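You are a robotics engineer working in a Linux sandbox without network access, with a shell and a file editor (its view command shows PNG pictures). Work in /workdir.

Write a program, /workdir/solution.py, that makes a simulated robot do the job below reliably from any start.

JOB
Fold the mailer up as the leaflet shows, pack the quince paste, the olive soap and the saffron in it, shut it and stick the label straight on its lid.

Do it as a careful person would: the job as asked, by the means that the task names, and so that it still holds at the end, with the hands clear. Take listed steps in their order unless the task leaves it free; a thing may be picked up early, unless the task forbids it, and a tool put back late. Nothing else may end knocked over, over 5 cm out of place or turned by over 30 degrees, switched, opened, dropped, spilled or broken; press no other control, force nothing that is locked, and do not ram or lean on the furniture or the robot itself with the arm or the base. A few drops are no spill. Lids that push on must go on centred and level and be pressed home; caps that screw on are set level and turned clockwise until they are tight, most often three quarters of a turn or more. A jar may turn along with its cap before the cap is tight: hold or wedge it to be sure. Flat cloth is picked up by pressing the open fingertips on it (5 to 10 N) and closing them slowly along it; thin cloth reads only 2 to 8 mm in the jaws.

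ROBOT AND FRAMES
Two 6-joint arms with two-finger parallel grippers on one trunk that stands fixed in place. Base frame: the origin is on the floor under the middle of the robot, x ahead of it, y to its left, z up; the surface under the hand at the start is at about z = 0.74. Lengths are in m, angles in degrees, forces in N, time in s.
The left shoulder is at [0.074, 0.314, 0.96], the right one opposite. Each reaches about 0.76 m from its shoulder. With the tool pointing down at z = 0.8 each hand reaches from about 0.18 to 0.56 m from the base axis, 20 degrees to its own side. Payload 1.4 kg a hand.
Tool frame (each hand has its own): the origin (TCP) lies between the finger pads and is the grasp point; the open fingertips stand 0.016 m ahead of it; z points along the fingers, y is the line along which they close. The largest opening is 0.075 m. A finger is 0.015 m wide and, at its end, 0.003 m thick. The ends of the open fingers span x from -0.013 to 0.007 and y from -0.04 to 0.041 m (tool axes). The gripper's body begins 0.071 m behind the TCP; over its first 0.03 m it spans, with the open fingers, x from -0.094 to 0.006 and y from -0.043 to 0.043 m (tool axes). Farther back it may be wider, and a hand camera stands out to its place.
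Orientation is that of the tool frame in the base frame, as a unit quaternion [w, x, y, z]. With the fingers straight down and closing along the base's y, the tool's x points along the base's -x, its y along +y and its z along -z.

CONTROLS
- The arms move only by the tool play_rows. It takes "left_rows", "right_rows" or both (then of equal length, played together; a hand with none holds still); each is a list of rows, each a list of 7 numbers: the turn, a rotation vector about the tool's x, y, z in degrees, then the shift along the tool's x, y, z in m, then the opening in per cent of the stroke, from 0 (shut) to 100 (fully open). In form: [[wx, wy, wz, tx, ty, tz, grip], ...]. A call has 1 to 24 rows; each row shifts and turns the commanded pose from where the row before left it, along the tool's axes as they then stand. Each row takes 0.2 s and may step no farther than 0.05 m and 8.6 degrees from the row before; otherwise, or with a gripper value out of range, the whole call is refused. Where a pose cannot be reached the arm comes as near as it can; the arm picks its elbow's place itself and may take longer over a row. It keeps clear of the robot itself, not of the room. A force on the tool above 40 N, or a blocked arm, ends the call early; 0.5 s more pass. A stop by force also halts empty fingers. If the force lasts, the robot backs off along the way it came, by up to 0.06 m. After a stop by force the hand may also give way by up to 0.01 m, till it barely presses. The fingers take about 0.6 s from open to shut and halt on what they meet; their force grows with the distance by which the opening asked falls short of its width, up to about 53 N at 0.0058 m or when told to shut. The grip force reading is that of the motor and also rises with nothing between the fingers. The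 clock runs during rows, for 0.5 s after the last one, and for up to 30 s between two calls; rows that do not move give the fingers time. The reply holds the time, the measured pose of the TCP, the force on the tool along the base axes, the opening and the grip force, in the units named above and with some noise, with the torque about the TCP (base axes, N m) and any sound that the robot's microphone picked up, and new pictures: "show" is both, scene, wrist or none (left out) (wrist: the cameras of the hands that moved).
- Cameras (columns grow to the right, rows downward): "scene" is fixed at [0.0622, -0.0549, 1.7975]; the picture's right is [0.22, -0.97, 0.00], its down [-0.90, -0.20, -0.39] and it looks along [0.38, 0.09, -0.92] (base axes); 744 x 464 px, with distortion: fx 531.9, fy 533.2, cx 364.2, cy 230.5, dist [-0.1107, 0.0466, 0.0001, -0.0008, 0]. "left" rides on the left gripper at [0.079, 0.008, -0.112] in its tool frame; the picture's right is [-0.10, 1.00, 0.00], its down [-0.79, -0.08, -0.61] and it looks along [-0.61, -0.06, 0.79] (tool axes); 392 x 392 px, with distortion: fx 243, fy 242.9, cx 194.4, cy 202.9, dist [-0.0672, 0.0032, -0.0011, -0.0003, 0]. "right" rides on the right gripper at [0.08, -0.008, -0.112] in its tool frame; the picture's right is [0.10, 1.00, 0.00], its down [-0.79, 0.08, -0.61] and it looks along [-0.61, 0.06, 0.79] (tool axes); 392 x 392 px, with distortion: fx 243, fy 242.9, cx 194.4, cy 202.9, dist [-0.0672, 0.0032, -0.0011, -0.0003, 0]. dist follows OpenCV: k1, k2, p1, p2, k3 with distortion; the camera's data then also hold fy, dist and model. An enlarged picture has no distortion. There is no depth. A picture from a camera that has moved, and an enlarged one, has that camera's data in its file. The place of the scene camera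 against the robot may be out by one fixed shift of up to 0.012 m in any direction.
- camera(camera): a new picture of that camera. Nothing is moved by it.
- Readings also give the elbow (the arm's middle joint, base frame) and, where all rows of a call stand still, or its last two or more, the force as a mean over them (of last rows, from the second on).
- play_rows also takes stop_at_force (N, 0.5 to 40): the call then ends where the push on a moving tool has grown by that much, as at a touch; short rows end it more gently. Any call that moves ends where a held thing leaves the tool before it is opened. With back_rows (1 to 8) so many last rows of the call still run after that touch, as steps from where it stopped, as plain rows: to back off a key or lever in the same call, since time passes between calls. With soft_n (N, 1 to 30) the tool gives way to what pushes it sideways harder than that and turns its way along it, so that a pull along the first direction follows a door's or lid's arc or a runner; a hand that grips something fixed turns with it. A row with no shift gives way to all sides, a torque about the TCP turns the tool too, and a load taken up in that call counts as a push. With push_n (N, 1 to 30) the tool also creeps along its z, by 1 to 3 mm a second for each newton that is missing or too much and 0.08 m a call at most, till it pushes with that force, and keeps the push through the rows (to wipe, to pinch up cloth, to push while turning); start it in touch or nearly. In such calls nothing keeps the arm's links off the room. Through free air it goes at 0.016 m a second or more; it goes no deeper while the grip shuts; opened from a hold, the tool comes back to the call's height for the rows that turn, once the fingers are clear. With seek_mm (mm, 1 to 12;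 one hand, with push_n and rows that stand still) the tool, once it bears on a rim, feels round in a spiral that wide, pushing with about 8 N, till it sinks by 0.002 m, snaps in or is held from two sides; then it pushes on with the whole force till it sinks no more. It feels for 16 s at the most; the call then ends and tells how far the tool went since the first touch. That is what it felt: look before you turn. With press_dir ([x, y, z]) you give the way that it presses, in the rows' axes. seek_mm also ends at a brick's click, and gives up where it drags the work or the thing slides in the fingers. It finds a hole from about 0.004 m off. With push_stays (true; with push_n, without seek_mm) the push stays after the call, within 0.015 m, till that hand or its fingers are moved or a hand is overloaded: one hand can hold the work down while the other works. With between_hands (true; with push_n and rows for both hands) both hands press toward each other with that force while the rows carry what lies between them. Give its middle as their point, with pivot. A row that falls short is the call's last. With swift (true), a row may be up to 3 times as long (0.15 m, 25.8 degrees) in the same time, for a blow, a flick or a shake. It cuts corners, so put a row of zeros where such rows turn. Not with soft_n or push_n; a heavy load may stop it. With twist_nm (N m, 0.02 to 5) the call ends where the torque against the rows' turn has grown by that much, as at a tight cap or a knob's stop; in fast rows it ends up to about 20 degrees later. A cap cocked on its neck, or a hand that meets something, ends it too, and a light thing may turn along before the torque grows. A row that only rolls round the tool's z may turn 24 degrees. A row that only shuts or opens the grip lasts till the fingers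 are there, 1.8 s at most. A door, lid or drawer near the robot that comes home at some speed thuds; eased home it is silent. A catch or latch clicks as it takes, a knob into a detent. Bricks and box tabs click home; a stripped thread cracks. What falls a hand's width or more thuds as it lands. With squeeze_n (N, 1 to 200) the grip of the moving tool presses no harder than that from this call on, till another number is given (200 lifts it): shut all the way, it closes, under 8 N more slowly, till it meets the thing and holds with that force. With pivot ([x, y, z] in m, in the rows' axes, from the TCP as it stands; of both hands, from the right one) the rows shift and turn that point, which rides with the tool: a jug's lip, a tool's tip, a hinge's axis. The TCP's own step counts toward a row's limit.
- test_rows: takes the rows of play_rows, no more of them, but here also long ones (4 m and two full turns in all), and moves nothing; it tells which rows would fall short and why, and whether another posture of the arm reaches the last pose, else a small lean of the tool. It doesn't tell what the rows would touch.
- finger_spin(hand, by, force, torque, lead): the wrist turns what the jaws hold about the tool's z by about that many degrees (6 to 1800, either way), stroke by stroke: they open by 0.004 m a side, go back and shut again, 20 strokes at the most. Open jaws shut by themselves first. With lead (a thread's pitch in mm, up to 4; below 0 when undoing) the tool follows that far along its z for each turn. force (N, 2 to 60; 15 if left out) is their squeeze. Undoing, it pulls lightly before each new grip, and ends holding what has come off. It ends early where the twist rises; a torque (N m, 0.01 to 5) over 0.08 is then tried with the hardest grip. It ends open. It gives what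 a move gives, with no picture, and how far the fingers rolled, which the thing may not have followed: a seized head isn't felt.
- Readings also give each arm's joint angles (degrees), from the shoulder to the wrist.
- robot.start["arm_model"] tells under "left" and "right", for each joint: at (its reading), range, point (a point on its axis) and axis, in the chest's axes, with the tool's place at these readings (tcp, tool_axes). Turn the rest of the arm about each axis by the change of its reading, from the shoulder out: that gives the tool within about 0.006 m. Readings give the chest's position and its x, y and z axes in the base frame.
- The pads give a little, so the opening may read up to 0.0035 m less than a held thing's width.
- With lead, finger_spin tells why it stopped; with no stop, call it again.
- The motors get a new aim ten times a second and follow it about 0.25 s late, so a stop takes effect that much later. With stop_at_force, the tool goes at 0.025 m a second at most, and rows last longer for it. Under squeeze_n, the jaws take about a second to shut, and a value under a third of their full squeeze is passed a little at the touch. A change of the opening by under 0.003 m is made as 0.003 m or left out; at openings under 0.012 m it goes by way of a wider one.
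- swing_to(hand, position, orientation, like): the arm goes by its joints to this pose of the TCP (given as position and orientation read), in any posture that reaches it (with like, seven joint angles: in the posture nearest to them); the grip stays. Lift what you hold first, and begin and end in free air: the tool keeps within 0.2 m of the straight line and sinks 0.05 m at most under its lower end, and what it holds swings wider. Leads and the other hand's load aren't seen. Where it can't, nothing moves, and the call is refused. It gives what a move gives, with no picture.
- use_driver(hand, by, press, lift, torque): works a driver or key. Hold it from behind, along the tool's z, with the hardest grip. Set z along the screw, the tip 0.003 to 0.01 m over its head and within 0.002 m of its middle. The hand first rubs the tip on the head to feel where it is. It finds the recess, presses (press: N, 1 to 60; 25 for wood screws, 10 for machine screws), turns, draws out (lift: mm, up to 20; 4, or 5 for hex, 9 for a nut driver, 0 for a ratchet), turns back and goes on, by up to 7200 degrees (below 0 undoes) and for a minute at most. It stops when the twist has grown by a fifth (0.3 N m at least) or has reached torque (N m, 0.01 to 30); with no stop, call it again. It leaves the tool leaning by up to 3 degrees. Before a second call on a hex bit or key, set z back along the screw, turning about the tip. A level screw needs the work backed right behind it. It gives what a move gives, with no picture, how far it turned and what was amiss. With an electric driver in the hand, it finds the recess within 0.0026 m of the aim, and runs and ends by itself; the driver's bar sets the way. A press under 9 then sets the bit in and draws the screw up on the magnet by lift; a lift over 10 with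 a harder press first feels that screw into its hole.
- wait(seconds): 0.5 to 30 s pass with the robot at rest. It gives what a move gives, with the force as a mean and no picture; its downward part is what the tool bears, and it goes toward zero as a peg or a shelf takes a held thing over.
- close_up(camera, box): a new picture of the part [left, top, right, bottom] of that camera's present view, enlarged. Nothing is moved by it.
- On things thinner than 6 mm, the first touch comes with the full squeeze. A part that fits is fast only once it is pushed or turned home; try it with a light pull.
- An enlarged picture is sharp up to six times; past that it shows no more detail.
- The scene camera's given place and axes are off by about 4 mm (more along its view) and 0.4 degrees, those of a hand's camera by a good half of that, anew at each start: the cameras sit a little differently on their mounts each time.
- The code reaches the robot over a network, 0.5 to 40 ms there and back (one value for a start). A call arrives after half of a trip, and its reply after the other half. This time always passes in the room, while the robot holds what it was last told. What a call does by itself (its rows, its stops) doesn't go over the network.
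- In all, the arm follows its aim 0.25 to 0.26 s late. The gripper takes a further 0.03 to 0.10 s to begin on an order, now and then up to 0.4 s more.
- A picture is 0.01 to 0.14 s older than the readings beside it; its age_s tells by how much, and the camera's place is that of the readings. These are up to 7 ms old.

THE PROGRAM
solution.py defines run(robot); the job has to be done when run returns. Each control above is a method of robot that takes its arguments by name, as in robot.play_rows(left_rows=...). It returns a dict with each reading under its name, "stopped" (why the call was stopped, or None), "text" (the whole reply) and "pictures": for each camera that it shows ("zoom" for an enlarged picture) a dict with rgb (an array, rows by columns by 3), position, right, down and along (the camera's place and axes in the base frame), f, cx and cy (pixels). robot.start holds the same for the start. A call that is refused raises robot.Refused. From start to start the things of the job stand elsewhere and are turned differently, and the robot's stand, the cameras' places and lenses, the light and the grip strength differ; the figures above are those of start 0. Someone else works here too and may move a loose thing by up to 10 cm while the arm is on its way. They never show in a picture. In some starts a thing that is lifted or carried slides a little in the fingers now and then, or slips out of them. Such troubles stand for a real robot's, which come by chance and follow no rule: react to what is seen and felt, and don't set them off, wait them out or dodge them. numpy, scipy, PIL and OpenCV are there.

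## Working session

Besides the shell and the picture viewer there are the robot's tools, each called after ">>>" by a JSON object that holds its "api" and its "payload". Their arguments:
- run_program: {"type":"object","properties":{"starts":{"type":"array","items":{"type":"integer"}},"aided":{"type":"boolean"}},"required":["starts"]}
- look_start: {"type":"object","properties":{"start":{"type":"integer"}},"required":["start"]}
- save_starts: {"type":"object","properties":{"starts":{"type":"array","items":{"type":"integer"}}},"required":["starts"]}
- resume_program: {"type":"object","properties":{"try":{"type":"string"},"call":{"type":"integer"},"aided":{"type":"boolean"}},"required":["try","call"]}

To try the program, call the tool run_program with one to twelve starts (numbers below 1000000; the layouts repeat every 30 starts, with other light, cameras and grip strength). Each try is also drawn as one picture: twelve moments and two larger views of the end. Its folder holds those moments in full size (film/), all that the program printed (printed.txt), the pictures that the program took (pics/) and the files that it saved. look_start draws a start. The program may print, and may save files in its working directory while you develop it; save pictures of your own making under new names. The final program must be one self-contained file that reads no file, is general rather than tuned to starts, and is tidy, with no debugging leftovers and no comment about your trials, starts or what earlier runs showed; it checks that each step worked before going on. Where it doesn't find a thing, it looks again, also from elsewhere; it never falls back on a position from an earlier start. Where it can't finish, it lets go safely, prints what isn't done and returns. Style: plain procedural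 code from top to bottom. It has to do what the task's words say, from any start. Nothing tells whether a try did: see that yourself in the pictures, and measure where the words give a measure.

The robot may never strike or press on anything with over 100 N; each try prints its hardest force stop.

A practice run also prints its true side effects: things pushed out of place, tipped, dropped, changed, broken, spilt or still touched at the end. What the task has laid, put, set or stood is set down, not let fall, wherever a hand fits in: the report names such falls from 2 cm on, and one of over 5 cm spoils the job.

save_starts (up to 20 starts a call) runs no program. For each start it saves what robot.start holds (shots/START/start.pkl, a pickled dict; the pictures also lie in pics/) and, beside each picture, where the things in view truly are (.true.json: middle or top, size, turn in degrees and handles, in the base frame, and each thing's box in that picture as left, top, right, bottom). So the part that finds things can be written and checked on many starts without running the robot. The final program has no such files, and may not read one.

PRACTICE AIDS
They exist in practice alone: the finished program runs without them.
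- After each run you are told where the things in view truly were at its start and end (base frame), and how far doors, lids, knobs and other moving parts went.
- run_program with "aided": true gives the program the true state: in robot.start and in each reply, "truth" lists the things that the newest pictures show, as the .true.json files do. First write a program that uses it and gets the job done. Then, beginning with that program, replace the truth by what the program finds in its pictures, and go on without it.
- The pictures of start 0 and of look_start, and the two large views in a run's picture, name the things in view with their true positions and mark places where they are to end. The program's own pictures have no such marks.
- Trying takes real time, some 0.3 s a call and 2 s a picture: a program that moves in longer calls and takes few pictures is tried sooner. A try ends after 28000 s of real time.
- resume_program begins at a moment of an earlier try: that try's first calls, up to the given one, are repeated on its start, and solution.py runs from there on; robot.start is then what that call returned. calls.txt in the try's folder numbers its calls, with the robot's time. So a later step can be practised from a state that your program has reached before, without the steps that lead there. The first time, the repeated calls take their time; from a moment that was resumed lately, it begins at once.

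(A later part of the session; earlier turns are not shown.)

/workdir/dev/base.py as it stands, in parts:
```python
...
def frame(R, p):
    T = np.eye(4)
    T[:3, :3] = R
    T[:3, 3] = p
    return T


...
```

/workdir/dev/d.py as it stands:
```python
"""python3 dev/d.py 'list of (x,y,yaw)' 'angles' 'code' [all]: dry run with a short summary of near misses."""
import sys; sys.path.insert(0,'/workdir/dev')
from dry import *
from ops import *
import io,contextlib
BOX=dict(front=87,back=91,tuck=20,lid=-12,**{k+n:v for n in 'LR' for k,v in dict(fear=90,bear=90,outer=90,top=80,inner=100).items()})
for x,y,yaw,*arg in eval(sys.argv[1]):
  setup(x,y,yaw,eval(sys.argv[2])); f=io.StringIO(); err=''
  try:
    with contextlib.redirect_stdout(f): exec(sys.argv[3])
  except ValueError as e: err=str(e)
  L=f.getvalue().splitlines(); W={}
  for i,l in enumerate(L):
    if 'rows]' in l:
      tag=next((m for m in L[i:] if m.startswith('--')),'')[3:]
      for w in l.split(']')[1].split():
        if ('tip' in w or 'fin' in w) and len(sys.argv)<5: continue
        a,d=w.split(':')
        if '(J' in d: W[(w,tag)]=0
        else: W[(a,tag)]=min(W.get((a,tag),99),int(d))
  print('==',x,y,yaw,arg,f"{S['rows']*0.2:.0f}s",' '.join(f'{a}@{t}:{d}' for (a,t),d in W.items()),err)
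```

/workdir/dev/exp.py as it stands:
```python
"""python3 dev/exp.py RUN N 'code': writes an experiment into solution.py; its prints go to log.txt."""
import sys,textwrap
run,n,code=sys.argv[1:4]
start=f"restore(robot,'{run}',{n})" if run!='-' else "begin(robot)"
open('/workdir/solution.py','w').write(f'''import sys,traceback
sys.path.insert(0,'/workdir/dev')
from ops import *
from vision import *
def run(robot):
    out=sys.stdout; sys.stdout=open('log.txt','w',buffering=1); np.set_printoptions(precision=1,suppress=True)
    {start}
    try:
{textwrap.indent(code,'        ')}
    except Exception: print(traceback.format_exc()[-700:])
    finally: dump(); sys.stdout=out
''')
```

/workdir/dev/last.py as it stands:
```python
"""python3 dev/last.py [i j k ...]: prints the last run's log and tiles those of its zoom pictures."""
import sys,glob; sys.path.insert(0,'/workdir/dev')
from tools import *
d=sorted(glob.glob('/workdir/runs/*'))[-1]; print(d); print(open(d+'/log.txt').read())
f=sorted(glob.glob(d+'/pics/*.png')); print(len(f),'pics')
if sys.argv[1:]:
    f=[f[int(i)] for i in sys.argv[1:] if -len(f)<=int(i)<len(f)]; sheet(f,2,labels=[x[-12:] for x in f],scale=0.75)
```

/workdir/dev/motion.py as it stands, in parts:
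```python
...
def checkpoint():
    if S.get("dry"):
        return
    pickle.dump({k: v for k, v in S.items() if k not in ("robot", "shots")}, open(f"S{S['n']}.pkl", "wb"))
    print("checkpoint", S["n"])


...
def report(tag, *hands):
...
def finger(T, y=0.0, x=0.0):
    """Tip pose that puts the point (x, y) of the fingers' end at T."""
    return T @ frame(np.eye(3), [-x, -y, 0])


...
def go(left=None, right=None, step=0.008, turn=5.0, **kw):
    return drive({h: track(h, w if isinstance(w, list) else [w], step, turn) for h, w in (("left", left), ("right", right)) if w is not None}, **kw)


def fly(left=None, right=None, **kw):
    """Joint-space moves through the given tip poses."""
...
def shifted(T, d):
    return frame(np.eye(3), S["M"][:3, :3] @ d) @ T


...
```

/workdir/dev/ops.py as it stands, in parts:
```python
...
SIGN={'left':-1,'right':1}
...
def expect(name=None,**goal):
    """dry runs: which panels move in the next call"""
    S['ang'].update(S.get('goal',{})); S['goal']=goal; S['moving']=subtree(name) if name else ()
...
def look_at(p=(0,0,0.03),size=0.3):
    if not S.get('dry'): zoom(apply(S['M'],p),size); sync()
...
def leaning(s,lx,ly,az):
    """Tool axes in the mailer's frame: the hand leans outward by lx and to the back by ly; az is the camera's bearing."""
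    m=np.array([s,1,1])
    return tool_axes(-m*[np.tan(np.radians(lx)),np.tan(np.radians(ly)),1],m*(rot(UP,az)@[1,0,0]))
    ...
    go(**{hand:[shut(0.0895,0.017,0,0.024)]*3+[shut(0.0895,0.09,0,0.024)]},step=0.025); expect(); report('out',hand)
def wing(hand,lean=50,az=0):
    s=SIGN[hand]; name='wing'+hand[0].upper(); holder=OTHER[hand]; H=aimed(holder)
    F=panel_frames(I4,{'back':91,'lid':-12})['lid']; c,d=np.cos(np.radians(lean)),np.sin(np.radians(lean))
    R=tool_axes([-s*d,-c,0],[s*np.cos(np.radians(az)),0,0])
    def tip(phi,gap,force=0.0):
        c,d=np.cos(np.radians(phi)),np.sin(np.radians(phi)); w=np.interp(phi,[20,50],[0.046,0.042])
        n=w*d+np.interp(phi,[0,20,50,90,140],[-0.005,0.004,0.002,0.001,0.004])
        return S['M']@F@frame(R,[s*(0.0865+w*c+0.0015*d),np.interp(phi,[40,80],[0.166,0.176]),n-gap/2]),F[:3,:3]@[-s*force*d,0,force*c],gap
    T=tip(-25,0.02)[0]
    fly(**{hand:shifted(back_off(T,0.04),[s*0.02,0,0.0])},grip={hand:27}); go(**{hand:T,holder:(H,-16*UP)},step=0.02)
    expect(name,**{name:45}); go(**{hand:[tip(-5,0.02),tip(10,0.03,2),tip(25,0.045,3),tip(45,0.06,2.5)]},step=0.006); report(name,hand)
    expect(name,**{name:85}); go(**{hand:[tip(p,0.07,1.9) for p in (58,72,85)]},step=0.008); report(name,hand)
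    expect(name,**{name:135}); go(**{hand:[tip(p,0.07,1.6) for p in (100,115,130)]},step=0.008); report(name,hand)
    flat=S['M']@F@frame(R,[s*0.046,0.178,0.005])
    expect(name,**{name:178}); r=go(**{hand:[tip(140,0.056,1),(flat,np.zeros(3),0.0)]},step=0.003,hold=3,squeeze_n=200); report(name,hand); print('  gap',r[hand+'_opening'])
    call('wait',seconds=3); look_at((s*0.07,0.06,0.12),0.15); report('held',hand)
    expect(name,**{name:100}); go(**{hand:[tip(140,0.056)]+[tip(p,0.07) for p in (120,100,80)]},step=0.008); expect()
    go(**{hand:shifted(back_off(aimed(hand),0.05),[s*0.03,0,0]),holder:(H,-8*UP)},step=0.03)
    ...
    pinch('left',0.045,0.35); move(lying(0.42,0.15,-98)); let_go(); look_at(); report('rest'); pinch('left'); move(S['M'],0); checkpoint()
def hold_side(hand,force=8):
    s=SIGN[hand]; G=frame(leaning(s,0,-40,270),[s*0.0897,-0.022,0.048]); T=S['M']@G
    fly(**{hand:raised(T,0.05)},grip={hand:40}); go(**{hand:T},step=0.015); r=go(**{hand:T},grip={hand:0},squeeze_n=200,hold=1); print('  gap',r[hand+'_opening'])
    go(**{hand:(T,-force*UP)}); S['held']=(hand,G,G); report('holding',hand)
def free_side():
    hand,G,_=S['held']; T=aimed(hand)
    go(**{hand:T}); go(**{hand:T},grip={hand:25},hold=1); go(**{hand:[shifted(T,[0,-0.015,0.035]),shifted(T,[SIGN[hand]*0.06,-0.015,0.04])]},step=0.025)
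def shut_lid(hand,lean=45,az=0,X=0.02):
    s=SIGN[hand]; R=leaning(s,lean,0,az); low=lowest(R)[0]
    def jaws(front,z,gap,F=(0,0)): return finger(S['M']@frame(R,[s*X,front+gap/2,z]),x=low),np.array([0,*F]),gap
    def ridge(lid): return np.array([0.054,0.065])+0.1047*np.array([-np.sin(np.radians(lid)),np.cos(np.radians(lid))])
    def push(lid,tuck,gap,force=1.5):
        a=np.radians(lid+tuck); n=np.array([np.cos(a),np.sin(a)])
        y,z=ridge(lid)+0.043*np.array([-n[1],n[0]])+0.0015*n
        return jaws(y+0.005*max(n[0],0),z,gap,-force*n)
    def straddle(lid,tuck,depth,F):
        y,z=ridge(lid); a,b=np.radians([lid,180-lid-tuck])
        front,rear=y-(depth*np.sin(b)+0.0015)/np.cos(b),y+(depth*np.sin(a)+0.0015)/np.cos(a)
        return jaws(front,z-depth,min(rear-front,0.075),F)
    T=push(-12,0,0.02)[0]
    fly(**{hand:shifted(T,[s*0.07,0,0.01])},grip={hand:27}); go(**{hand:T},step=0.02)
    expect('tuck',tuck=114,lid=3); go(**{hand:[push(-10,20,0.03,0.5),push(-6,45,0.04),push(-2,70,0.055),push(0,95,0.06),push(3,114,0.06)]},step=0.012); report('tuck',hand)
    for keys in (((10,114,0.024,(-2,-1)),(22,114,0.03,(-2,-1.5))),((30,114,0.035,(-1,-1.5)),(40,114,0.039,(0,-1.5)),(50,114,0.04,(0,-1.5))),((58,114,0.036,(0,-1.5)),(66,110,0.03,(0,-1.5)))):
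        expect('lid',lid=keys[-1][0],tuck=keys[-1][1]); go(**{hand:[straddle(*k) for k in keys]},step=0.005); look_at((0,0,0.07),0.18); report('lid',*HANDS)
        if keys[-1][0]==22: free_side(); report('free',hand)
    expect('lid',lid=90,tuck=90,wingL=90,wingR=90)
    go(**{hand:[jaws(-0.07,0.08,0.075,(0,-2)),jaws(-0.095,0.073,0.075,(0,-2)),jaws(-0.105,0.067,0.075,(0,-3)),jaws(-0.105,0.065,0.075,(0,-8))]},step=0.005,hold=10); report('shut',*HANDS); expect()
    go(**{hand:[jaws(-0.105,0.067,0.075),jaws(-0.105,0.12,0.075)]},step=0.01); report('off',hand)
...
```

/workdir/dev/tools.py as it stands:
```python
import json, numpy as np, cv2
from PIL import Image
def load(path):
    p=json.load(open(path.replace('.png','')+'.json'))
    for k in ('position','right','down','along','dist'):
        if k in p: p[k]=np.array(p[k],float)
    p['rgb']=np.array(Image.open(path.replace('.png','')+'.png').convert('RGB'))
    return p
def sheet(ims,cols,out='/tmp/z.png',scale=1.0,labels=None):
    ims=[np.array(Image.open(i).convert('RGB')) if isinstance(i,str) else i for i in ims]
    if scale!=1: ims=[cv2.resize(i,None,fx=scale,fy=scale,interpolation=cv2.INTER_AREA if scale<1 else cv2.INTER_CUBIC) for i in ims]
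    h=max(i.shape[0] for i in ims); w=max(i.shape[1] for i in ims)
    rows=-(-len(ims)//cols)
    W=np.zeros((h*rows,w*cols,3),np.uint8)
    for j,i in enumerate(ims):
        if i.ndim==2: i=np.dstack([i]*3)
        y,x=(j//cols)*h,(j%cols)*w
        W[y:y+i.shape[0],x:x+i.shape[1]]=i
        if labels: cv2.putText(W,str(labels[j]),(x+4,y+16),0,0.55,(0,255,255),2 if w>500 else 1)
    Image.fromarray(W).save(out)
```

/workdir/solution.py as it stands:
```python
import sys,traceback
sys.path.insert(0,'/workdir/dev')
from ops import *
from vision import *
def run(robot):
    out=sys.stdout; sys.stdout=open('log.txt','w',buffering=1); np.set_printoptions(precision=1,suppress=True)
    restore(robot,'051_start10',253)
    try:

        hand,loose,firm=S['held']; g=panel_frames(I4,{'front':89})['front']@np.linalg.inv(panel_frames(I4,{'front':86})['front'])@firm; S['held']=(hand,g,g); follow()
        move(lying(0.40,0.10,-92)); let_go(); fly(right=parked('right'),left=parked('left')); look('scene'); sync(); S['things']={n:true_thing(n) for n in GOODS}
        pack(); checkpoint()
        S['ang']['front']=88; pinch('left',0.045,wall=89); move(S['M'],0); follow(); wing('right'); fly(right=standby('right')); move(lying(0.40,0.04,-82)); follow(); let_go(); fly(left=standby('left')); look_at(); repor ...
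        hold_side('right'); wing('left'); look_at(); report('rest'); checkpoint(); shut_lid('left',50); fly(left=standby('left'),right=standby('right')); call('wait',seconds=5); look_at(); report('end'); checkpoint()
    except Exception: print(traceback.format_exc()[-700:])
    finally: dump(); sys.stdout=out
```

```bash
cd /workdir
python3 - <<'E'
s=open('/workdir/dev/ops.py').read()
s=s.replace("def wing(hand,lean=50,az=0):","def wing(hand,lean=50,az=0,down=16):").replace("go(**{hand:T,holder:(H,-16*UP)},step=0.02)","go(**{hand:T,holder:(H,-down*UP)},step=0.02)")
s=s.replace("def hold_side(hand,force=8):\n    s=SIGN[hand]; G=frame(leaning(s,0,-40,270),[s*0.0897,-0.022,0.048])","def hold_side(hand,force=8,lean=40,Y=-0.022):\n    s=SIGN[hand]; G=frame(leaning(s,0,-lean,270),[s*0.0897,Y,0.048])")
open('/workdir/dev/ops.py','w').write(s)
E
for a in "30,-0.03" "35,-0.025" "40,-0.022"; do python3 dev/d.py "[(0.41,0.04,-82),(0.425,0.04,-82),(0.425,0.06,-75),(0.425,0.06,-90)]" "{**BOX,'wingR':100}" "hold_side('right',8,$a); wing('left',down=8); shut_lid('left',50)"; echo; done
```

```text
== 0.41 0.04 -82 [] 43s  
== 0.425 0.04 -82 [] 43s  
== 0.425 0.06 -75 [] 43s  
== 0.425 0.06 -90 [] 6s  ('UNREACHABLE fly', 'left', np.float64(0.07633290993645665), array([ -6.,  70.,  22.,  88.,  41., -98.]))

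== 0.41 0.04 -82 [] 43s  
== 0.425 0.04 -82 [] 43s  
== 0.425 0.06 -75 [] 43s  
== 0.425 0.06 -90 [] 6s  ('UNREACHABLE fly', 'left', np.float64(0.07633290993645665), array([ -6.,  70.,  22.,  88.,  41., -98.]))

== 0.41 0.04 -82 [] 43s  
== 0.425 0.04 -82 [] 43s  
== 0.425 0.06 -75 [] 43s  
== 0.425 0.06 -90 [] 6s  ('UNREACHABLE fly', 'left', np.float64(0.07633290993645665), array([ -6.,  70.,  22.,  88.,  41., -98.]))
```

```bash
cd /workdir; python3 dev/exp.py 055_start10 310 "
hold_side('right',8,30,-0.03); wing('left',down=8); look_at(); report('rest'); checkpoint(); shut_lid('left',50); fly(left=standby('left'),right=standby('right')); call('wait',seconds=5); look_at(); report('end'); checkpoint()"
```

```text
(no output)
```

>>> {"api": "resume_program", "payload": {"try": "055_start10", "call": 310, "aided": true}}

```text
start 10: the program ran to its end; ended at 648 s after 33 calls; force stops 0; side effects: none; picture: runs/056_start10/film.png
truly, at the start (base frame, m): mailer middle [0.517, 0.128, 0.741], turned 13.0 degrees; quince paste middle [0.433, 0.536, 0.749], turned 103.0 degrees; mailer inside top [0.516, 0.132, 0.743], turned 13.0 degrees; olive soap middle [0.586, 0.528, 0.749], turned -175.0 degrees; saffron middle [0.407, -0.254, 0.748], turned -112.0 degrees; label middle [0.505, -0.18, 0.815], turned -90.0 degrees; mailer left inner wall middle [0.325, 0.085, 0.741], turned to 0.0 degrees (shut 90.0, open 0.0); mailer left wall top middle [0.359, 0.092, 0.741], turned to 0.0 degrees (shut 90.0, open 0.0); mailer left lid wing middle [0.376, 0.272, 0.741], turned to 0.0 degrees (shut 90.0, open 0.0); mailer left front ear middle [0.425, 0.02, 0.741], turned to -0.0 degrees (shut 90.0, open 0.0); mailer left back ear middle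 [0.387, 0.186, 0.741], turned to 0.0 degrees (shut 90.0, open 0.0); mailer left outer wall middle [0.394, 0.1, 0.741], turned to -0.0 degrees (shut 90.0, open 0.0); mailer lid middle [0.479, 0.295, 0.741], turned to -0.0 degrees (shut 90.0, open 0.0); mailer tuck flap middle [0.462, 0.374, 0.741], turned to -0.0 degrees (shut 90.0, open 0.0); mailer back wall middle [0.498, 0.212, 0.741], turned to -0.0 degrees (shut 90.0, open 0.0); mailer front wall middle [0.536, 0.044, 0.741], turned to 0.0 degrees (shut 90.0, open 0.0)
truly, at the end (base frame, m): mailer middle [0.396, 0.05, 0.741], turned -89.0 degrees; quince paste middle [0.402, 0.047, 0.752], turned 0.0 degrees; mailer inside top [0.4, 0.05, 0.743], turned -89.0 degrees; olive soap middle [0.402, 0.1, 0.752], turned 175.0 degrees; saffron middle [0.397, -0.001, 0.751], turned 0.0 degrees; label middle [0.505, -0.18, 0.815], turned -90.0 degrees; mailer left wall top middle [0.395, 0.14, 0.807], turned to 81.1 degrees (shut 90.0, open 0.0); mailer left lid wing middle [0.441, 0.137, 0.863], turned to 79.9 degrees (shut 90.0, open 0.0); mailer right wall top middle [0.398, -0.04, 0.807], turned to 78.5 degrees (shut 90.0, open 0.0); mailer left front ear middle [0.364, 0.14, 0.773], turned to 89.5 degrees (shut 90.0, open 0.0); mailer left outer wall middle [0.395, 0.144, 0.774], turned to 89.6 degrees (shut 90.0, open 0.0); mailer right lid wing middle [0.444, -0.027, 0.863], turned to 99.8 degrees (shut 90.0, open 0.0); mailer right front ear middle [0.368, -0.041, 0.773], turned to 89.5 degrees (shut 90.0, open 0.0); mailer left inner wall middle [0.395, 0.137, 0.776], turned to 98.2 degrees (shut 90.0, open 0.0); mailer right outer wall middle [0.398, -0.043, 0.774], turned to 89.7 degrees (shut 90.0, open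 0.0); mailer right inner wall middle [0.398, -0.036, 0.776], turned to 100.7 degrees (shut 90.0, open 0.0)
truly, parts that move: mailer left inner wall turns from 90 (shut) to 0 (open) degrees: 0 at the start, 0 to 98.3 on the way, 98.2 at the end; mailer left wall top turns from 90 (shut) to 0 (open) degrees: 0 at the start, 0 to 81.1 on the way, 81.1 at the end; mailer left lid wing turns from 90 (shut) to 0 (open) degrees: 0 at the start, 0 to 172 on the way, 79.9 at the end; mailer left front ear turns from 90 (shut) to 0 (open) degrees: -0 at the start, -0 to 89.5 on the way, 89.5 at the end; mailer left back ear turns from 90 (shut) to 0 (open) degrees: 0 at the start, 0 to 89.5 on the way, 89.5 at the end; mailer left outer wall turns from 90 (shut) to 0 (open) degrees: -0 at the start, -0 to 89.6 on the way, 89.6 at the end; mailer lid turns from 90 (shut) to 0 (open) degrees: -0 at the start, -16 to -0 on the way, -15.4 at the end; mailer tuck flap turns from 90 (shut) to 0 (open) degrees: -0 at the start, -0 to 115.1 on the way, 115.1 at the end
```

```bash
cd /workdir; python3 dev/last.py -6 -5 -4 -3 -2 -1 | sed -E 's/(fear|bear|inner|outer|top)[LR]:[0-9]* ?//g' | cut -c1-260
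```

```text
/workdir/runs/056_start10
  gap 0.0088
314 holding |r p[91, -32, 47] e[2, -2, -1] F[0, 0, 12] |M [384, 43, 741] -82 t0 back:90 front:89 lid:-14 wingR:100
317 wingL |l p[-114, 54, 114] e[4, -5, 1] F[-1, 3, -2] |M [384, 43, 742] -82 t0 front:89 wingL:53 wingR:100
318 wingL |l p[-88, 56, 123] e[3, 0, 1] F[-2, 7, 0] |M [385, 43, 742] -82 t0 front:89 lid:-10 wingL:85 wingR:100
319 wingL |l p[-59, 66, 120] e[1, 3, -1] F[-2, -5, 1] |M [385, 43, 741] -82 t0 front:89 lid:-16 tuck:17 wingL:123 wingR:100
320 wingL |l p[-52, 62, 121] e[-6, 2, -3] F[-3, 3, 0] |M [385, 43, 742] -82 t0 front:89 lid:-11 tuck:8 wingL:172 wingR:100
  gap 0.0062
322 held |l p[-54, 61, 121] e[-6, 2, -3] F[-2, 4, 1] |M [385, 43, 742] -82 t0 front:89 lid:-11 tuck:8 wingL:172 wingR:100
325 rest |M [385, 43, 741] -82 t0 back:90 front:89 lid:-13 wingL:100 wingR:100
checkpoint 325
328 tuck |l p[-8, 47, 168] e[9, 7, 12] F[-1, 0, 6] |M [385, 43, 741] -82 t0 back:90 front:89 lid:-6 tuck:104 wingL:100 wingR:100
330 lid |l p[-1, 9, 161] e[15, 3, 24] F[1, 1, 6] |r p[88, -32, 48] e[1, -1, 0] F[0, 1, 10] |M [385, 43, 741] -82 t0 front:89 lid:-14 tuck:115 wingL:100 wingR:100
333 free |l p[-1, 8, 161] e[15, 2, 24] F[0, 1, 7] |M [384, 43, 741] -82 t0 back:90 lid:-14 tuck:115 wingL:100 wingR:100
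335 lid |l p[-12, -24, 89] e[-2, -5, -8] F[0, 0, 1] |r p[159, -42, 90] e[2, 0, 2] F[-2, 2, 0] |M [394, 49, 741] -87 t0 back:89 front:89 lid:-15 wingL:85
337 lid |l p[-17, -16, 74] e[-2, -6, -8] F[0, -1, 2] |r p[161, -38, 90] e[2, 0, 2] F[-2, 1, 0] |M [396, 50, 741] -89 t0 back:89 front:89 lid:-15 wingL:79
339 shut |l p[-38, -89, 41] e[-22, -22, -28] F[0, 0, 1] |r p[161, -38, 90] e[2, 0, 2] F[-2, 1, -1] |M [396, 50, 741] -89 t0 front:89 
340 off |l p[-14, -68, 126] e[2, -1, 1] F[0, 0, -2] |M [396, 50, 741] -89 t0 front:89 wingL:80 wingR:100
343 end |M [396, 50, 741] -89 t0 wingL:80 wingR:100
checkpoint 343

7 pics
```

View /tmp/z.png

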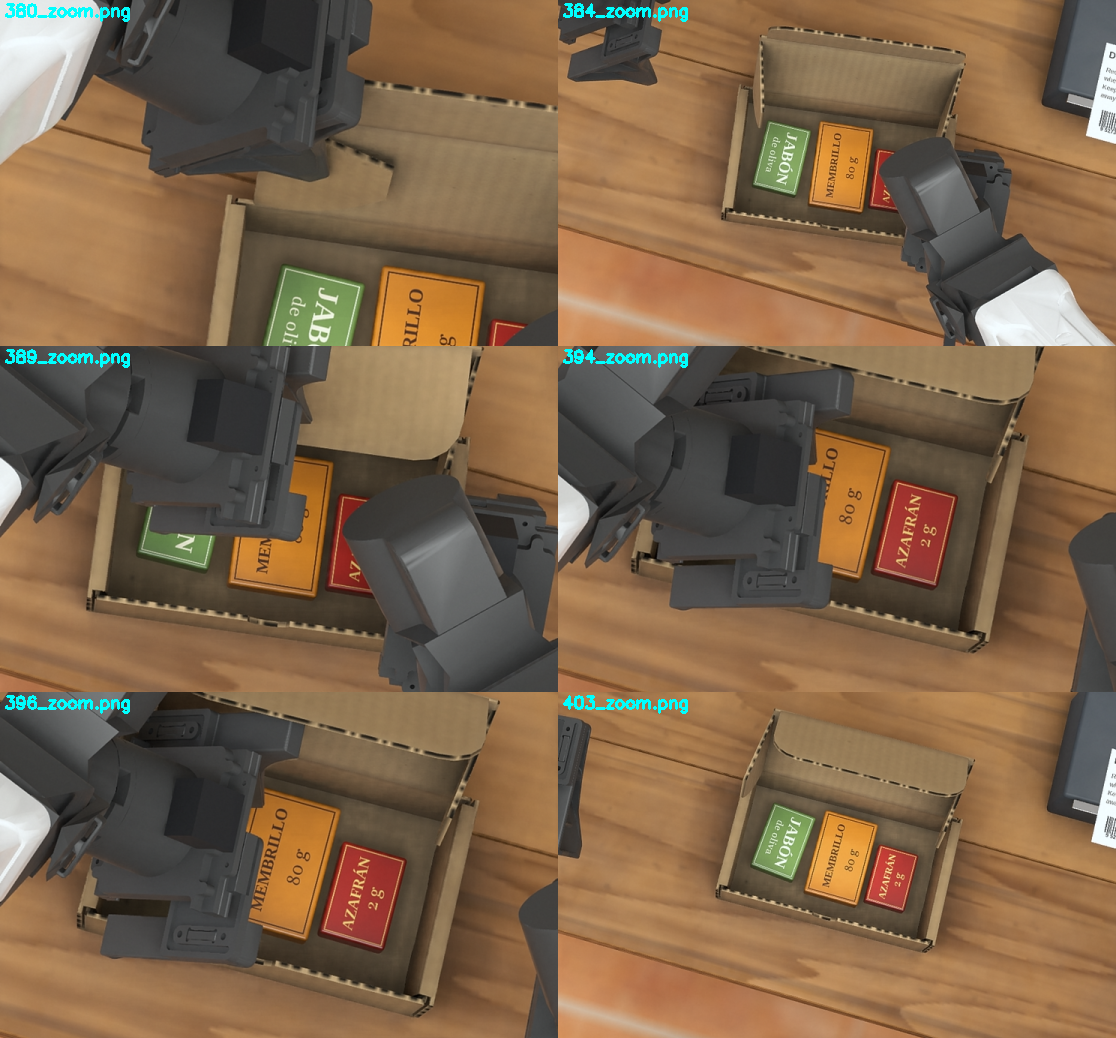

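```bash
cd /workdir; python3 - <<'E'
s=open('/workdir/dev/ops.py').read()
a=s.index("    expect('tuck',tuck=114,lid=3)"); b=s.index("        expect('lid',lid=keys[-1][0]")
s=s[:a]+"""    expect('tuck',tuck=114,lid=-10); go(**{hand:[push(-10,20,0.03,0.5),push(-8,45,0.045),push(-8,70,0.065),push(-10,95,0.075),push(-10,114,0.075)]},step=0.012,hold=1); report('tuck',hand)
    for keys in (((-5,114,0.0147,(-1,-1.5)),(5,114,0.022,(-2,-1.5))),((14,114,0.027,(-2,-1.5)),(22,114,0.03,(-2,-1.5))),((30,114,0.035,(-1,-1.5)),(40,114,0.039,(0,-1.5)),(50,114,0.04,(0,-1.5))),((58,114,0.036,(0,-1.5)),(66,110,0.03,(0,-1.5)))):
"""+s[b:]
open('/workdir/dev/ops.py','w').write(s)
E
python3 dev/exp.py 056_start10 325 "
shut_lid('left',50); fly(left=standby('left'),right=standby('right')); call('wait',seconds=5); look_at(); report('end'); checkpoint()"
```

```text
(no output)
```

>>> {"api": "resume_program", "payload": {"try": "056_start10", "call": 325, "aided": true}}

```text
start 10: the program ran to its end; ended at 645 s after 18 calls; force stops 0; side effects: none; picture: runs/057_start10/film.png
truly, at the start (base frame, m): mailer middle [0.517, 0.128, 0.741], turned 13.0 degrees; quince paste middle [0.433, 0.536, 0.749], turned 103.0 degrees; mailer inside top [0.516, 0.132, 0.743], turned 13.0 degrees; olive soap middle [0.586, 0.528, 0.749], turned -175.0 degrees; saffron middle [0.407, -0.254, 0.748], turned -112.0 degrees; label middle [0.505, -0.18, 0.815], turned -90.0 degrees; mailer left inner wall middle [0.325, 0.085, 0.741], turned to 0.0 degrees (shut 90.0, open 0.0); mailer left wall top middle [0.359, 0.092, 0.741], turned to 0.0 degrees (shut 90.0, open 0.0); mailer left lid wing middle [0.376, 0.272, 0.741], turned to 0.0 degrees (shut 90.0, open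 0.0); mailer left front ear middle [0.425, 0.02, 0.741], turned to -0.0 degrees (shut 90.0, open 0.0); mailer left back ear middle [0.387, 0.186, 0.741], turned to 0.0 degrees (shut 90.0, open 0.0); mailer left outer wall middle [0.394, 0.1, 0.741], turned to -0.0 degrees (shut 90.0, open 0.0); mailer lid middle [0.479, 0.295, 0.741], turned to -0.0 degrees (shut 90.0, open 0.0); mailer tuck flap middle [0.462, 0.374, 0.741], turned to -0.0 degrees (shut 90.0, open 0.0); mailer back wall middle [0.498, 0.212, 0.741], turned to -0.0 degrees (shut 90.0, open 0.0); mailer front wall middle [0.536, 0.044, 0.741], turned to 0.0 degrees (shut 90.0, open 0.0)
truly, at the end (base frame, m): mailer middle [0.364, 0.056, 0.741], turned -73.0 degrees; quince paste middle [0.371, 0.052, 0.752], turned 16.0 degrees; mailer inside top [0.368, 0.058, 0.743], turned -73.0 degrees; olive soap middle [0.356, 0.104, 0.752], turned -169.0 degrees; saffron middle [0.378, 0.004, 0.751], turned 16.0 degrees; label middle [0.505, -0.18, 0.815], turned -90.0 degrees; mailer left lid wing middle [0.342, 0.131, 0.824], turned to 99.1 degrees (shut 90.0, open 0.0); mailer left wall top middle [0.339, 0.143, 0.807], turned to 81.2 degrees (shut 90.0, open 0.0); mailer left front ear middle [0.31, 0.134, 0.773], turned to 89.5 degrees (shut 90.0, open 0.0); mailer left outer wall middle [0.338, 0.146, 0.774], turned to 89.6 degrees (shut 90.0, open 0.0); mailer left inner wall middle [0.34, 0.139, 0.776], turned to 98.1 degrees (shut 90.0, open 0.0); mailer tuck flap middle [0.316, 0.042, 0.887], turned to 21.3 degrees (shut 90.0, open 0.0); mailer lid middle [0.379, 0.061, 0.842], turned to 48.1 degrees (shut 90.0, open 0.0); mailer right wall top middle [0.39, -0.03, 0.807], turned to 78.3 degrees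 (shut 90.0, open 0.0); mailer front wall middle [0.313, 0.041, 0.774], turned to 89.7 degrees (shut 90.0, open 0.0); mailer right lid wing middle [0.386, -0.018, 0.824], turned to 99.5 degrees (shut 90.0, open 0.0)
truly, parts that move: mailer left inner wall turns from 90 (shut) to 0 (open) degrees: 0 at the start, 0 to 98.2 on the way, 98.1 at the end; mailer left wall top turns from 90 (shut) to 0 (open) degrees: 0 at the start, 0 to 81.2 on the way, 81.2 at the end; mailer left lid wing turns from 90 (shut) to 0 (open) degrees: 0 at the start, 0 to 172 on the way, 99.1 at the end; mailer left front ear turns from 90 (shut) to 0 (open) degrees: -0 at the start, -0 to 89.5 on the way, 89.5 at the end; mailer left back ear turns from 90 (shut) to 0 (open) degrees: 0 at the start, 0 to 0 on the way, 0 at the end; mailer left outer wall turns from 90 (shut) to 0 (open) degrees: -0 at the start, -0 to 89.6 on the way, 89.6 at the end; mailer lid turns from 90 (shut) to 0 (open) degrees: -0 at the start, -16 to 87.2 on the way, 48.1 at the end; mailer tuck flap turns from 90 (shut) to 0 (open) degrees: -0 at the start, -0 to 54.1 on the way, 21.3 at the end
```

```bash
cd /workdir; python3 dev/last.py -5 -4 -3 -2 -1 | sed -E 's/(fear|bear|inner|outer|top)[LR]:[0-9]* ?//g' | cut -c1-260
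```

```text
/workdir/runs/057_start10
328 tuck |l p[-9, 94, 189] e[7, 26, 26] F[1, 3, 6] |M [385, 43, 741] -82 t0 back:90 front:89 lid:-6 tuck:41 wingL:100 wingR:100
330 lid |l p[-11, 78, 185] e[4, 50, 33] F[-1, 12, 5] |r p[88, -32, 48] e[1, -2, 0] F[1, -2, 12] |M [383, 43, 741] -81 t0 back:90 front:89 lid:-4 tuck:47 wingL:100 wingR:102
332 lid |l p[-13, 74, 184] e[3, 68, 48] F[-3, 9, 9] |r p[89, -32, 48] e[1, -1, 0] F[1, -2, 12] |M [383, 43, 741] -81 t0 back:90 front:89 lid:-4 tuck:54 wingL:100 wingR:102
335 free |l p[-7, 11, 159] e[9, 5, 22] F[-1, 1, 5] |M [374, 37, 741] -77 t0 back:91 lid:31 tuck:21 wingL:99 wingR:100
337 lid |l p[-10, 29, 101] e[6, 7, 4] F[0, 2, 4] |r p[140, -44, 91] e[2, 0, 3] F[-1, 2, 1] |M [358, 36, 741] -71 t0 back:91 lid:61 tuck:21 wingL:99 wingR:100
339 lid |l p[-16, -10, 80] e[0, -2, -3] F[0, 1, 4] |r p[140, -44, 91] e[2, 0, 3] F[-1, 2, 0] |M [358, 36, 741] -71 t0 back:91 front:89 lid:83 tuck:21 wingL:99
341 shut |l p[-13, -60, 71] e[3, 7, 1] F[0, 2, 10] |r p[141, -45, 90] e[2, 0, 2] F[0, 2, -1] |M [358, 36, 741] -71 t0 front:90 lid:87 tuck:23 wingL:99
342 off |l p[-14, -69, 128] e[3, -2, 3] F[0, -1, -3] |M [358, 36, 741] -71 t0 front:90 lid:54 tuck:25 wingL:99 wingR:100
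SHORT 343 ["row 10 (row 10: the arm would meet the robot's body; short by 0.005 m and 2.0 degrees)"]
Traceback (most recent call last):
  File "solution.py", line 10, in run
    shut_lid('left',50); fly(left=standby('left'),right=standby('right')); call('wait',seconds=5); look_at(); report('end'); checkpoint()
                         ~~~^^^^^^^^^^^^^^^^^^^^^^^^^^^^^^^^^^^^^^^^^^^^^
  File "/workdir/dev/motion.py", line 258, in fly
    return drive(paths, **kw)
  File "/workdir/dev/motion.py", line 233, in drive
    if S.get("strict", True): raise ValueError("stopped")
                              ^^^^^^^^^^^^^^^^^^^^^^^^^^^
ValueError: stopped


5 pics
```

View /tmp/z.png

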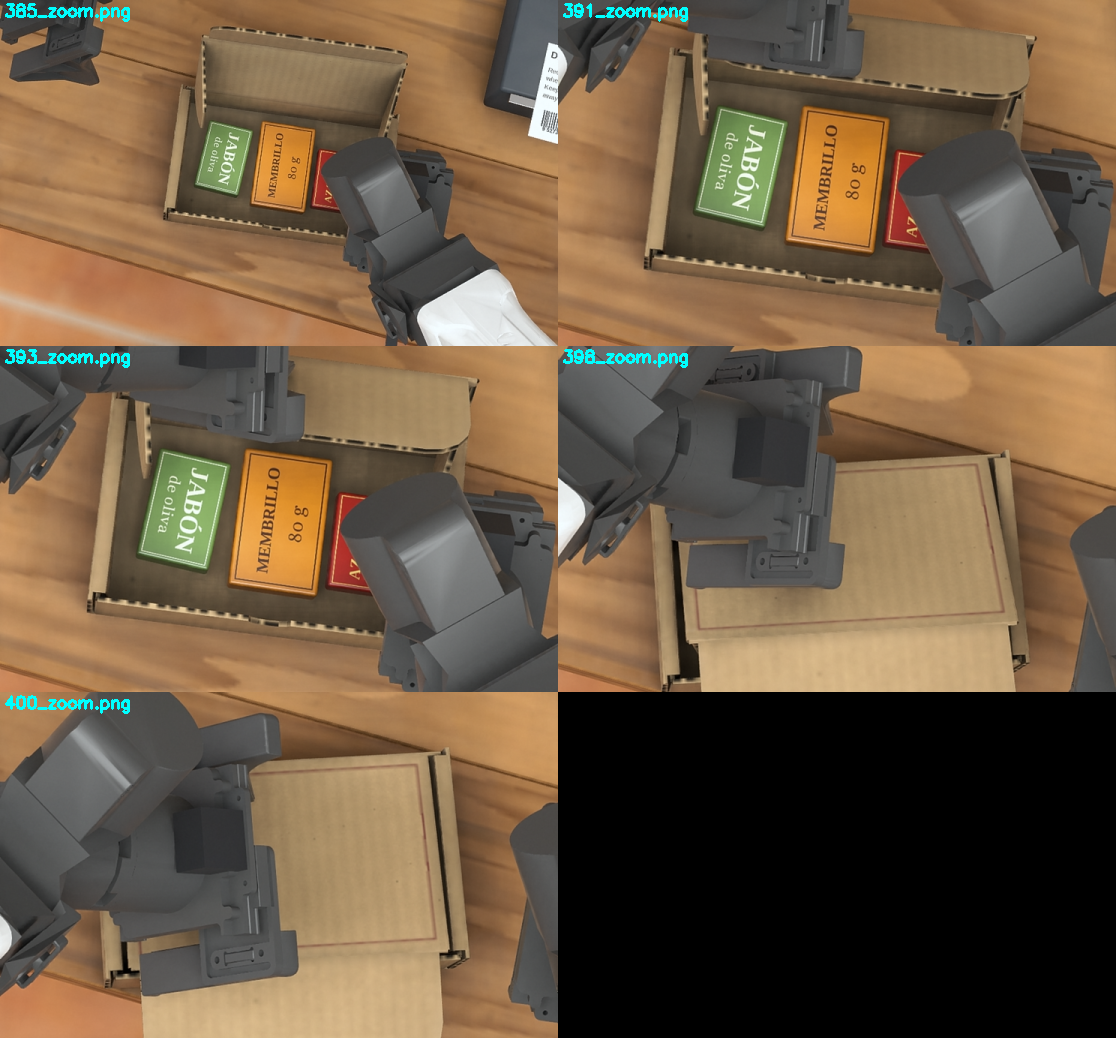

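```bash
cd /workdir; python3 - <<'E'
s=open('/workdir/dev/ops.py').read()
a=s.index("    expect('tuck',tuck=114,lid=-10)"); b=s.index("        expect('lid',lid=keys[-1][0]")
s=s[:a]+"""    for keys in (((-8,20,0.03,1),(-2,45,0.045,3)),((0,70,0.065,3.3),),((-1,95,0.075,3.3),(-2,114,0.075,3.3))):
        expect('tuck',tuck=keys[-1][1],lid=keys[-1][0]); go(**{hand:[push(*k) for k in keys]},step=0.008); report('tuck',hand)
    for keys in (((0,114,0.0183,(0,-3)),(7,114,0.023,(-1.5,-3))),((14,114,0.027,(-1.5,-3)),(22,114,0.031,(-1.5,-3))),((30,114,0.035,(-1,-2.5)),(40,114,0.039,(0,-2.5)),(50,114,0.04,(0,-2.5))),((58,114,0.036,(0,-2)),(66,110,0.03,(0,-2)))):
"""+s[b:]
s=s.replace("y,z=ridge(lid)+0.043*np.array([-n[1],n[0]])+0.0015*n","y,z=ridge(lid)+0.046*np.array([-n[1],n[0]])+0.0015*n")
open('/workdir/dev/ops.py','w').write(s)
E
python3 dev/exp.py 056_start10 325 "
shut_lid('left',50); checkpoint(); fly(left=standby('left')); call('wait',seconds=5); look_at(); report('end'); checkpoint()"
```

```text
(no output)
```

>>> {"api": "resume_program", "payload": {"try": "056_start10", "call": 325, "aided": true}}

```text
start 10: the program ran to its end; ended at 651 s after 22 calls; force stops 0; side effects: none; picture: runs/058_start10/film.png
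truly, at the start (base frame, m): mailer middle [0.517, 0.128, 0.741], turned 13.0 degrees; quince paste middle [0.433, 0.536, 0.749], turned 103.0 degrees; mailer inside top [0.516, 0.132, 0.743], turned 13.0 degrees; olive soap middle [0.586, 0.528, 0.749], turned -175.0 degrees; saffron middle [0.407, -0.254, 0.748], turned -112.0 degrees; label middle [0.505, -0.18, 0.815], turned -90.0 degrees; mailer left inner wall middle [0.325, 0.085, 0.741], turned to 0.0 degrees (shut 90.0, open 0.0); mailer left wall top middle [0.359, 0.092, 0.741], turned to 0.0 degrees (shut 90.0, open 0.0); mailer left lid wing middle [0.376, 0.272, 0.741], turned to 0.0 degrees (shut 90.0, open 0.0); mailer left front ear middle [0.425, 0.02, 0.741], turned to -0.0 degrees (shut 90.0, open 0.0); mailer left back ear middle [0.387, 0.186, 0.741], turned to 0.0 degrees (shut 90.0, open 0.0); mailer left outer wall middle [0.394, 0.1, 0.741], turned to -0.0 degrees (shut 90.0, open 0.0); mailer lid middle [0.479, 0.295, 0.741], turned to -0.0 degrees (shut 90.0, open 0.0); mailer tuck flap middle [0.462, 0.374, 0.741], turned to -0.0 degrees (shut 90.0, open 0.0); mailer back wall middle [0.498, 0.212, 0.741], turned to -0.0 degrees (shut 90.0, open 0.0); mailer front wall middle [0.536, 0.044, 0.741], turned to 0.0 degrees (shut 90.0, open 0.0)
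truly, at the end (base frame, m): mailer middle [0.385, 0.043, 0.741], turned -82.0 degrees; quince paste middle [0.391, 0.04, 0.752], turned 7.0 degrees; mailer inside top [0.389, 0.044, 0.743], turned -82.0 degrees; olive soap middle [0.384, 0.092, 0.752], turned -178.0 degrees; saffron middle [0.392, -0.007, 0.751], turned 6.0 degrees; label middle [0.505, -0.18, 0.815], turned -90.0 degrees; mailer right wall top middle [0.398, -0.046, 0.807], turned to 78.5 degrees (shut 90.0, open 0.0); mailer right front ear middle [0.368, -0.05, 0.773], turned to 89.5 degrees (shut 90.0, open 0.0); mailer right outer wall middle [0.398, -0.05, 0.774], turned to 89.7 degrees (shut 90.0, open 0.0); mailer right inner wall middle [0.397, -0.043, 0.776], turned to 100.7 degrees (shut 90.0, open 0.0); mailer right lid wing middle [0.441, -0.028, 0.863], turned to 99.7 degrees (shut 90.0, open 0.0); mailer front wall middle [0.332, 0.036, 0.774], turned to 89.4 degrees (shut 90.0, open 0.0); mailer lid middle [0.453, 0.052, 0.857], turned to -14.3 degrees (shut 90.0, open 0.0); mailer left wall top middle [0.373, 0.132, 0.807], turned to 81.1 degrees (shut 90.0, open 0.0); mailer back wall middle [0.439, 0.05, 0.774], turned to 89.2 degrees (shut 90.0, open 0.0); mailer left lid wing middle [0.419, 0.135, 0.863], turned to 79.9 degrees (shut 90.0, open 0.0)
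truly, parts that move: mailer left inner wall turns from 90 (shut) to 0 (open) degrees: 0 at the start, 0 to 98.2 on the way, 98.2 at the end; mailer left wall top turns from 90 (shut) to 0 (open) degrees: 0 at the start, 0 to 81.1 on the way, 81.1 at the end; mailer left lid wing turns from 90 (shut) to 0 (open) degrees: 0 at the start, 0 to 99.5 on the way, 79.9 at the end; mailer left front ear turns from 90 (shut) to 0 (open) degrees: -0 at the start, -0 to 89.5 on the way, 89.5 at the end; mailer left back ear turns from 90 (shut) to 0 (open) degrees: 0 at the start, 0 to 0 on the way, 0 at the end; mailer left outer wall turns from 90 (shut) to 0 (open) degrees: -0 at the start, -0 to 89.6 on the way, 89.6 at the end; mailer lid turns from 90 (shut) to 0 (open) degrees: -0 at the start, -17 to -0 on the way, -14.3 at the end; mailer tuck flap turns from 90 (shut) to 0 (open) degrees: -0 at the start, -0 to 115.1 on the way, 115.1 at the end
```

```bash
cd /workdir; python3 dev/last.py -4 -3 -2 -1 | sed -E 's/(fear|bear|inner|outer|top)[LR]:[0-9]* ?//g' | cut -c1-260
```

```text
/workdir/runs/058_start10
328 tuck |l p[-15, 59, 209] e[1, 5, 0] F[2, 8, 2] |M [385, 43, 741] -82 t0 back:90 front:89 lid:-6 tuck:48 wingL:100 wingR:100
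329 tuck |l p[-15, 52, 195] e[1, 6, 3] F[1, 6, 4] |M [385, 43, 741] -82 t0 back:90 front:89 lid:-4 tuck:72 wingL:100 wingR:100
330 tuck |l p[-11, 57, 169] e[6, 5, 10] F[0, -6, 8] |M [385, 43, 741] -82 t0 back:90 front:89 lid:-5 tuck:104 wingL:100 wingR:100
332 lid |l p[-8, 39, 170] e[8, 17, 20] F[1, 8, 6] |r p[90, -32, 47] e[2, -2, -1] F[2, -1, 10] |M [385, 43, 741] -82 t0 back:90 front:89 lid:-5 tuck:104 wingL:100 wingR:100
334 lid |l p[1, 18, 162] e[17, 12, 26] F[2, 2, 7] |r p[90, -32, 47] e[2, -2, -1] F[0, -1, 10] |M [385, 43, 741] -82 t0 front:89 lid:-17 tuck:115 wingL:100 wingR:100
337 free |l p[1, 15, 162] e[17, 9, 26] F[0, 0, 8] |M [385, 43, 742] -82 t0 lid:-16 tuck:115 wingL:100 wingR:100
339 lid |l p[-21, -15, 85] e[-5, -8, -11] F[-1, 0, 3] |r p[150, -45, 90] e[3, 0, 2] F[-3, 1, -1] |M [385, 43, 741] -82 t0 back:89 front:89 lid:-17 wingL:76
341 lid |l p[-19, -14, 73] e[-3, -6, -9] F[0, 0, 2] |r p[150, -45, 91] e[3, 1, 3] F[-2, 2, -1] |M [385, 43, 741] -82 t0 back:89 front:89 lid:-15 wingL:74
343 shut |l p[-44, -90, 38] e[-27, -22, -32] F[-1, 0, 2] |r p[150, -45, 90] e[3, 0, 2] F[-2, 1, -1] |M [385, 43, 741] -82 t0 front:89 wingR:100
344 off |l p[-14, -67, 125] e[2, 0, 1] F[0, -1, -4] |M [385, 43, 741] -82 t0 front:89 wingL:80 wingR:100
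checkpoint 344
347 end |M [385, 43, 741] -82 t0 back:89 front:89 lid:-14 wingL:80 wingR:100
checkpoint 347

6 pics
```

View /tmp/z.png

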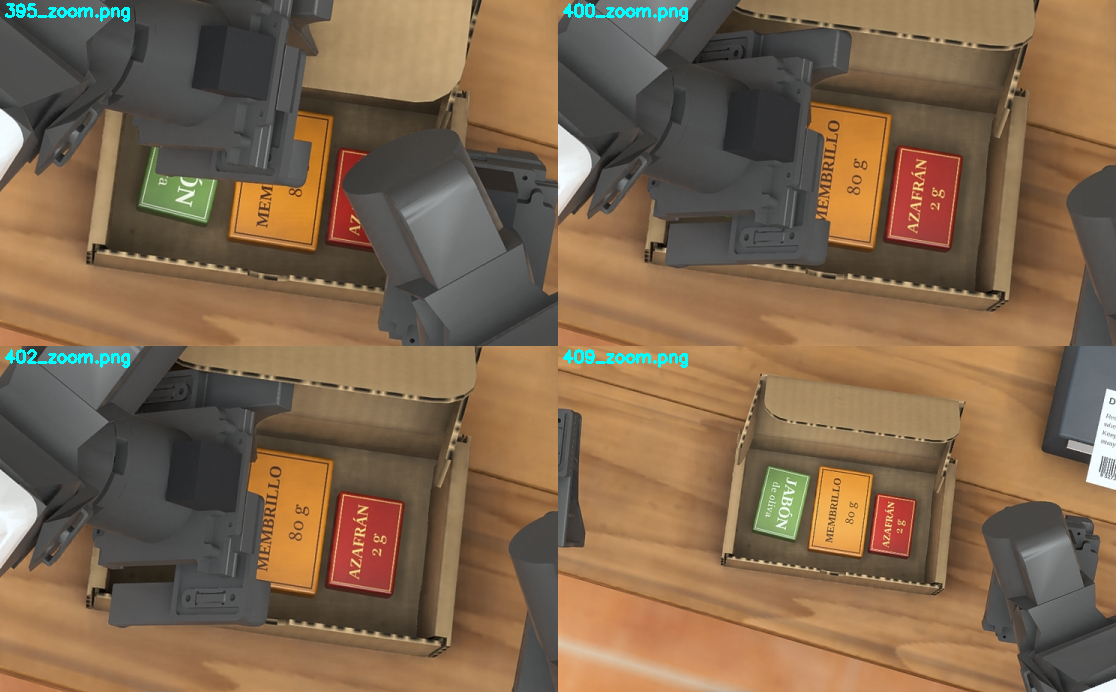

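```bash
cd /workdir; python3 - <<'E'
s=open('/workdir/dev/ops.py').read()
a=s.index("def shut_lid("); b=s.index("GOODS={")
s=s[:a]+'''def shut_lid(hand,lean=50,X=0.02):
    s=SIGN[hand]
    def axes(lid): 
        R=leaning(s,lean,0,np.interp(lid,[5,50],[-17,0])); return R,np.sign(R[1,1])
    def jaws(lid,front,z,gap,F=(0,0)):
        R,rear=axes(lid); return finger(S['M']@frame(R,[s*X,front,z]),x=0.006,y=-rear*gap/2),np.array([0,*F]),gap
    def on_tuck(lid,tuck,r):
        a,b=np.radians([lid,lid+tuck]); n=np.array([np.cos(b),np.sin(b)])
        return np.array([0.054,0.065])+0.1047*np.array([-np.sin(a),np.cos(a)])+r*np.array([-n[1],n[0]])+0.0015*n,n
    def push(lid,tuck,gap,force=1.5):
        (y,z),n=on_tuck(lid,tuck,0.046)
        return jaws(lid,y+0.003*max(n[0],0),z,gap,-force*n)
    def straddle(lid,tuck,r,F):
        p,_=on_tuck(lid,tuck,r); R,rear=axes(lid); n=np.array([np.cos(np.radians(lid)),np.sin(np.radians(lid))])
        return jaws(lid,*p,min(((np.array([0.054,0.065])-p)@n+0.0015)/(rear*R[1:,1]@n),0.075),F)
    T=push(-14,0,0.02)[0]
    fly(**{hand:shifted(T,[s*0.07,0,0.01])},grip={hand:27}); go(**{hand:T},step=0.02)
    for keys in (((-8,20,0.04,1),(-2,45,0.07,3)),((0,70,0.075,3.3),),((-1,95,0.075,3.3),(-2,114,0.075,3.3))):
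        expect('tuck',tuck=keys[-1][1],lid=keys[-1][0]); go(**{hand:[push(*k) for k in keys]},step=0.008); report('tuck',hand)
    for keys in (((0,114,0.043,(0,-3)),(7,114,0.043,(-1.5,-3))),((14,114,0.043,(-1.5,-3)),(22,114,0.043,(-1.5,-3))),((30,114,0.043,(-1,-2.5)),(40,114,0.043,(0,-2.5)),(50,114,0.042,(0,-2.5))),((58,114,0.036,(0,-2)),(66,110,0.03,(0,-2)))):
        expect('lid',lid=keys[-1][0],tuck=keys[-1][1]); r=go(**{hand:[straddle(*k) for k in keys]},step=0.005); look_at((0,0,0.07),0.18); report('lid',*HANDS); print('  gap',r[hand+'_opening'],S['grip'][hand]*0.00075)
        if keys[-1][0]==22: free_side(); report('free',hand); checkpoint()
    expect('lid',lid=90,tuck=90,wingL=90,wingR=90)
    go(**{hand:[jaws(90,-0.07,0.08,0.075,(0,-2)),jaws(90,-0.095,0.073,0.075,(0,-2)),jaws(90,-0.105,0.067,0.075,(0,-3)),jaws(90,-0.105,0.065,0.075,(0,-8))]},step=0.005,hold=10); report('shut',*HANDS); expect()
    go(**{hand:[jaws(90,-0.105,0.067,0.075),jaws(90,-0.105,0.12,0.075)]},step=0.01); report('off',hand)
'''+s[b:]
open('/workdir/dev/ops.py','w').write(s)
E
python3 dev/d.py "[(0.40,0.04,-82),(0.42,0.04,-80)]" "{**BOX,'wingR':100,'wingL':100}" "hold_side('right',8,30,-0.03); shut_lid('left',50)" all
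python3 dev/exp.py 056_start10 325 "
shut_lid('left',50); checkpoint(); fly(left=standby('left')); call('wait',seconds=5); look_at(); report('end'); checkpoint()"
```

```text
== 0.4 0.04 -82 [] 32s r.tip1/topR@holding:-4 r.tip1/innerR@holding:-4 r.tip-1/outerR@holding:-3 r.tip-1/topR@holding:-3 r.tip1/topR@tuck:-4 r.tip1/innerR@tuck:-4 r.tip-1/outerR@tuck:-3 r.tip-1/topR@tuck:-3 r.body/tuck@tuck:-4 r.tip1/topR@lid:-4 r.tip1/innerR@lid:-4 r.tip-1/outerR@lid:-3 r.tip-1/topR@lid:-3 r.fin1/tuck@lid:-4 r.tip1/topR@free:-4 r.tip1/innerR@free:-4 r.tip-1/outerR@free:-3 r.tip-1/topR@free:-3 r.fin1/tuck@free:-6 r.fin1/wingR@free:-9 
== 0.42 0.04 -80 [] 32s r.tip1/topR@holding:-4 r.tip1/innerR@holding:-4 r.tip-1/outerR@holding:-3 r.tip-1/topR@holding:-3 r.tip1/topR@tuck:-4 r.tip1/innerR@tuck:-4 r.tip-1/outerR@tuck:-3 r.tip-1/topR@tuck:-3 r.body/tuck@tuck:-4 r.tip1/topR@lid:-4 r.tip1/innerR@lid:-4 r.tip-1/outerR@lid:-3 r.tip-1/topR@lid:-3 r.fin1/tuck@lid:-4 r.tip1/topR@free:-4 r.tip1/innerR@free:-4 r.tip-1/outerR@free:-3 r.tip-1/topR@free:-3 r.fin1/tuck@free:-6 r.fin1/wingR@free:-9 
```

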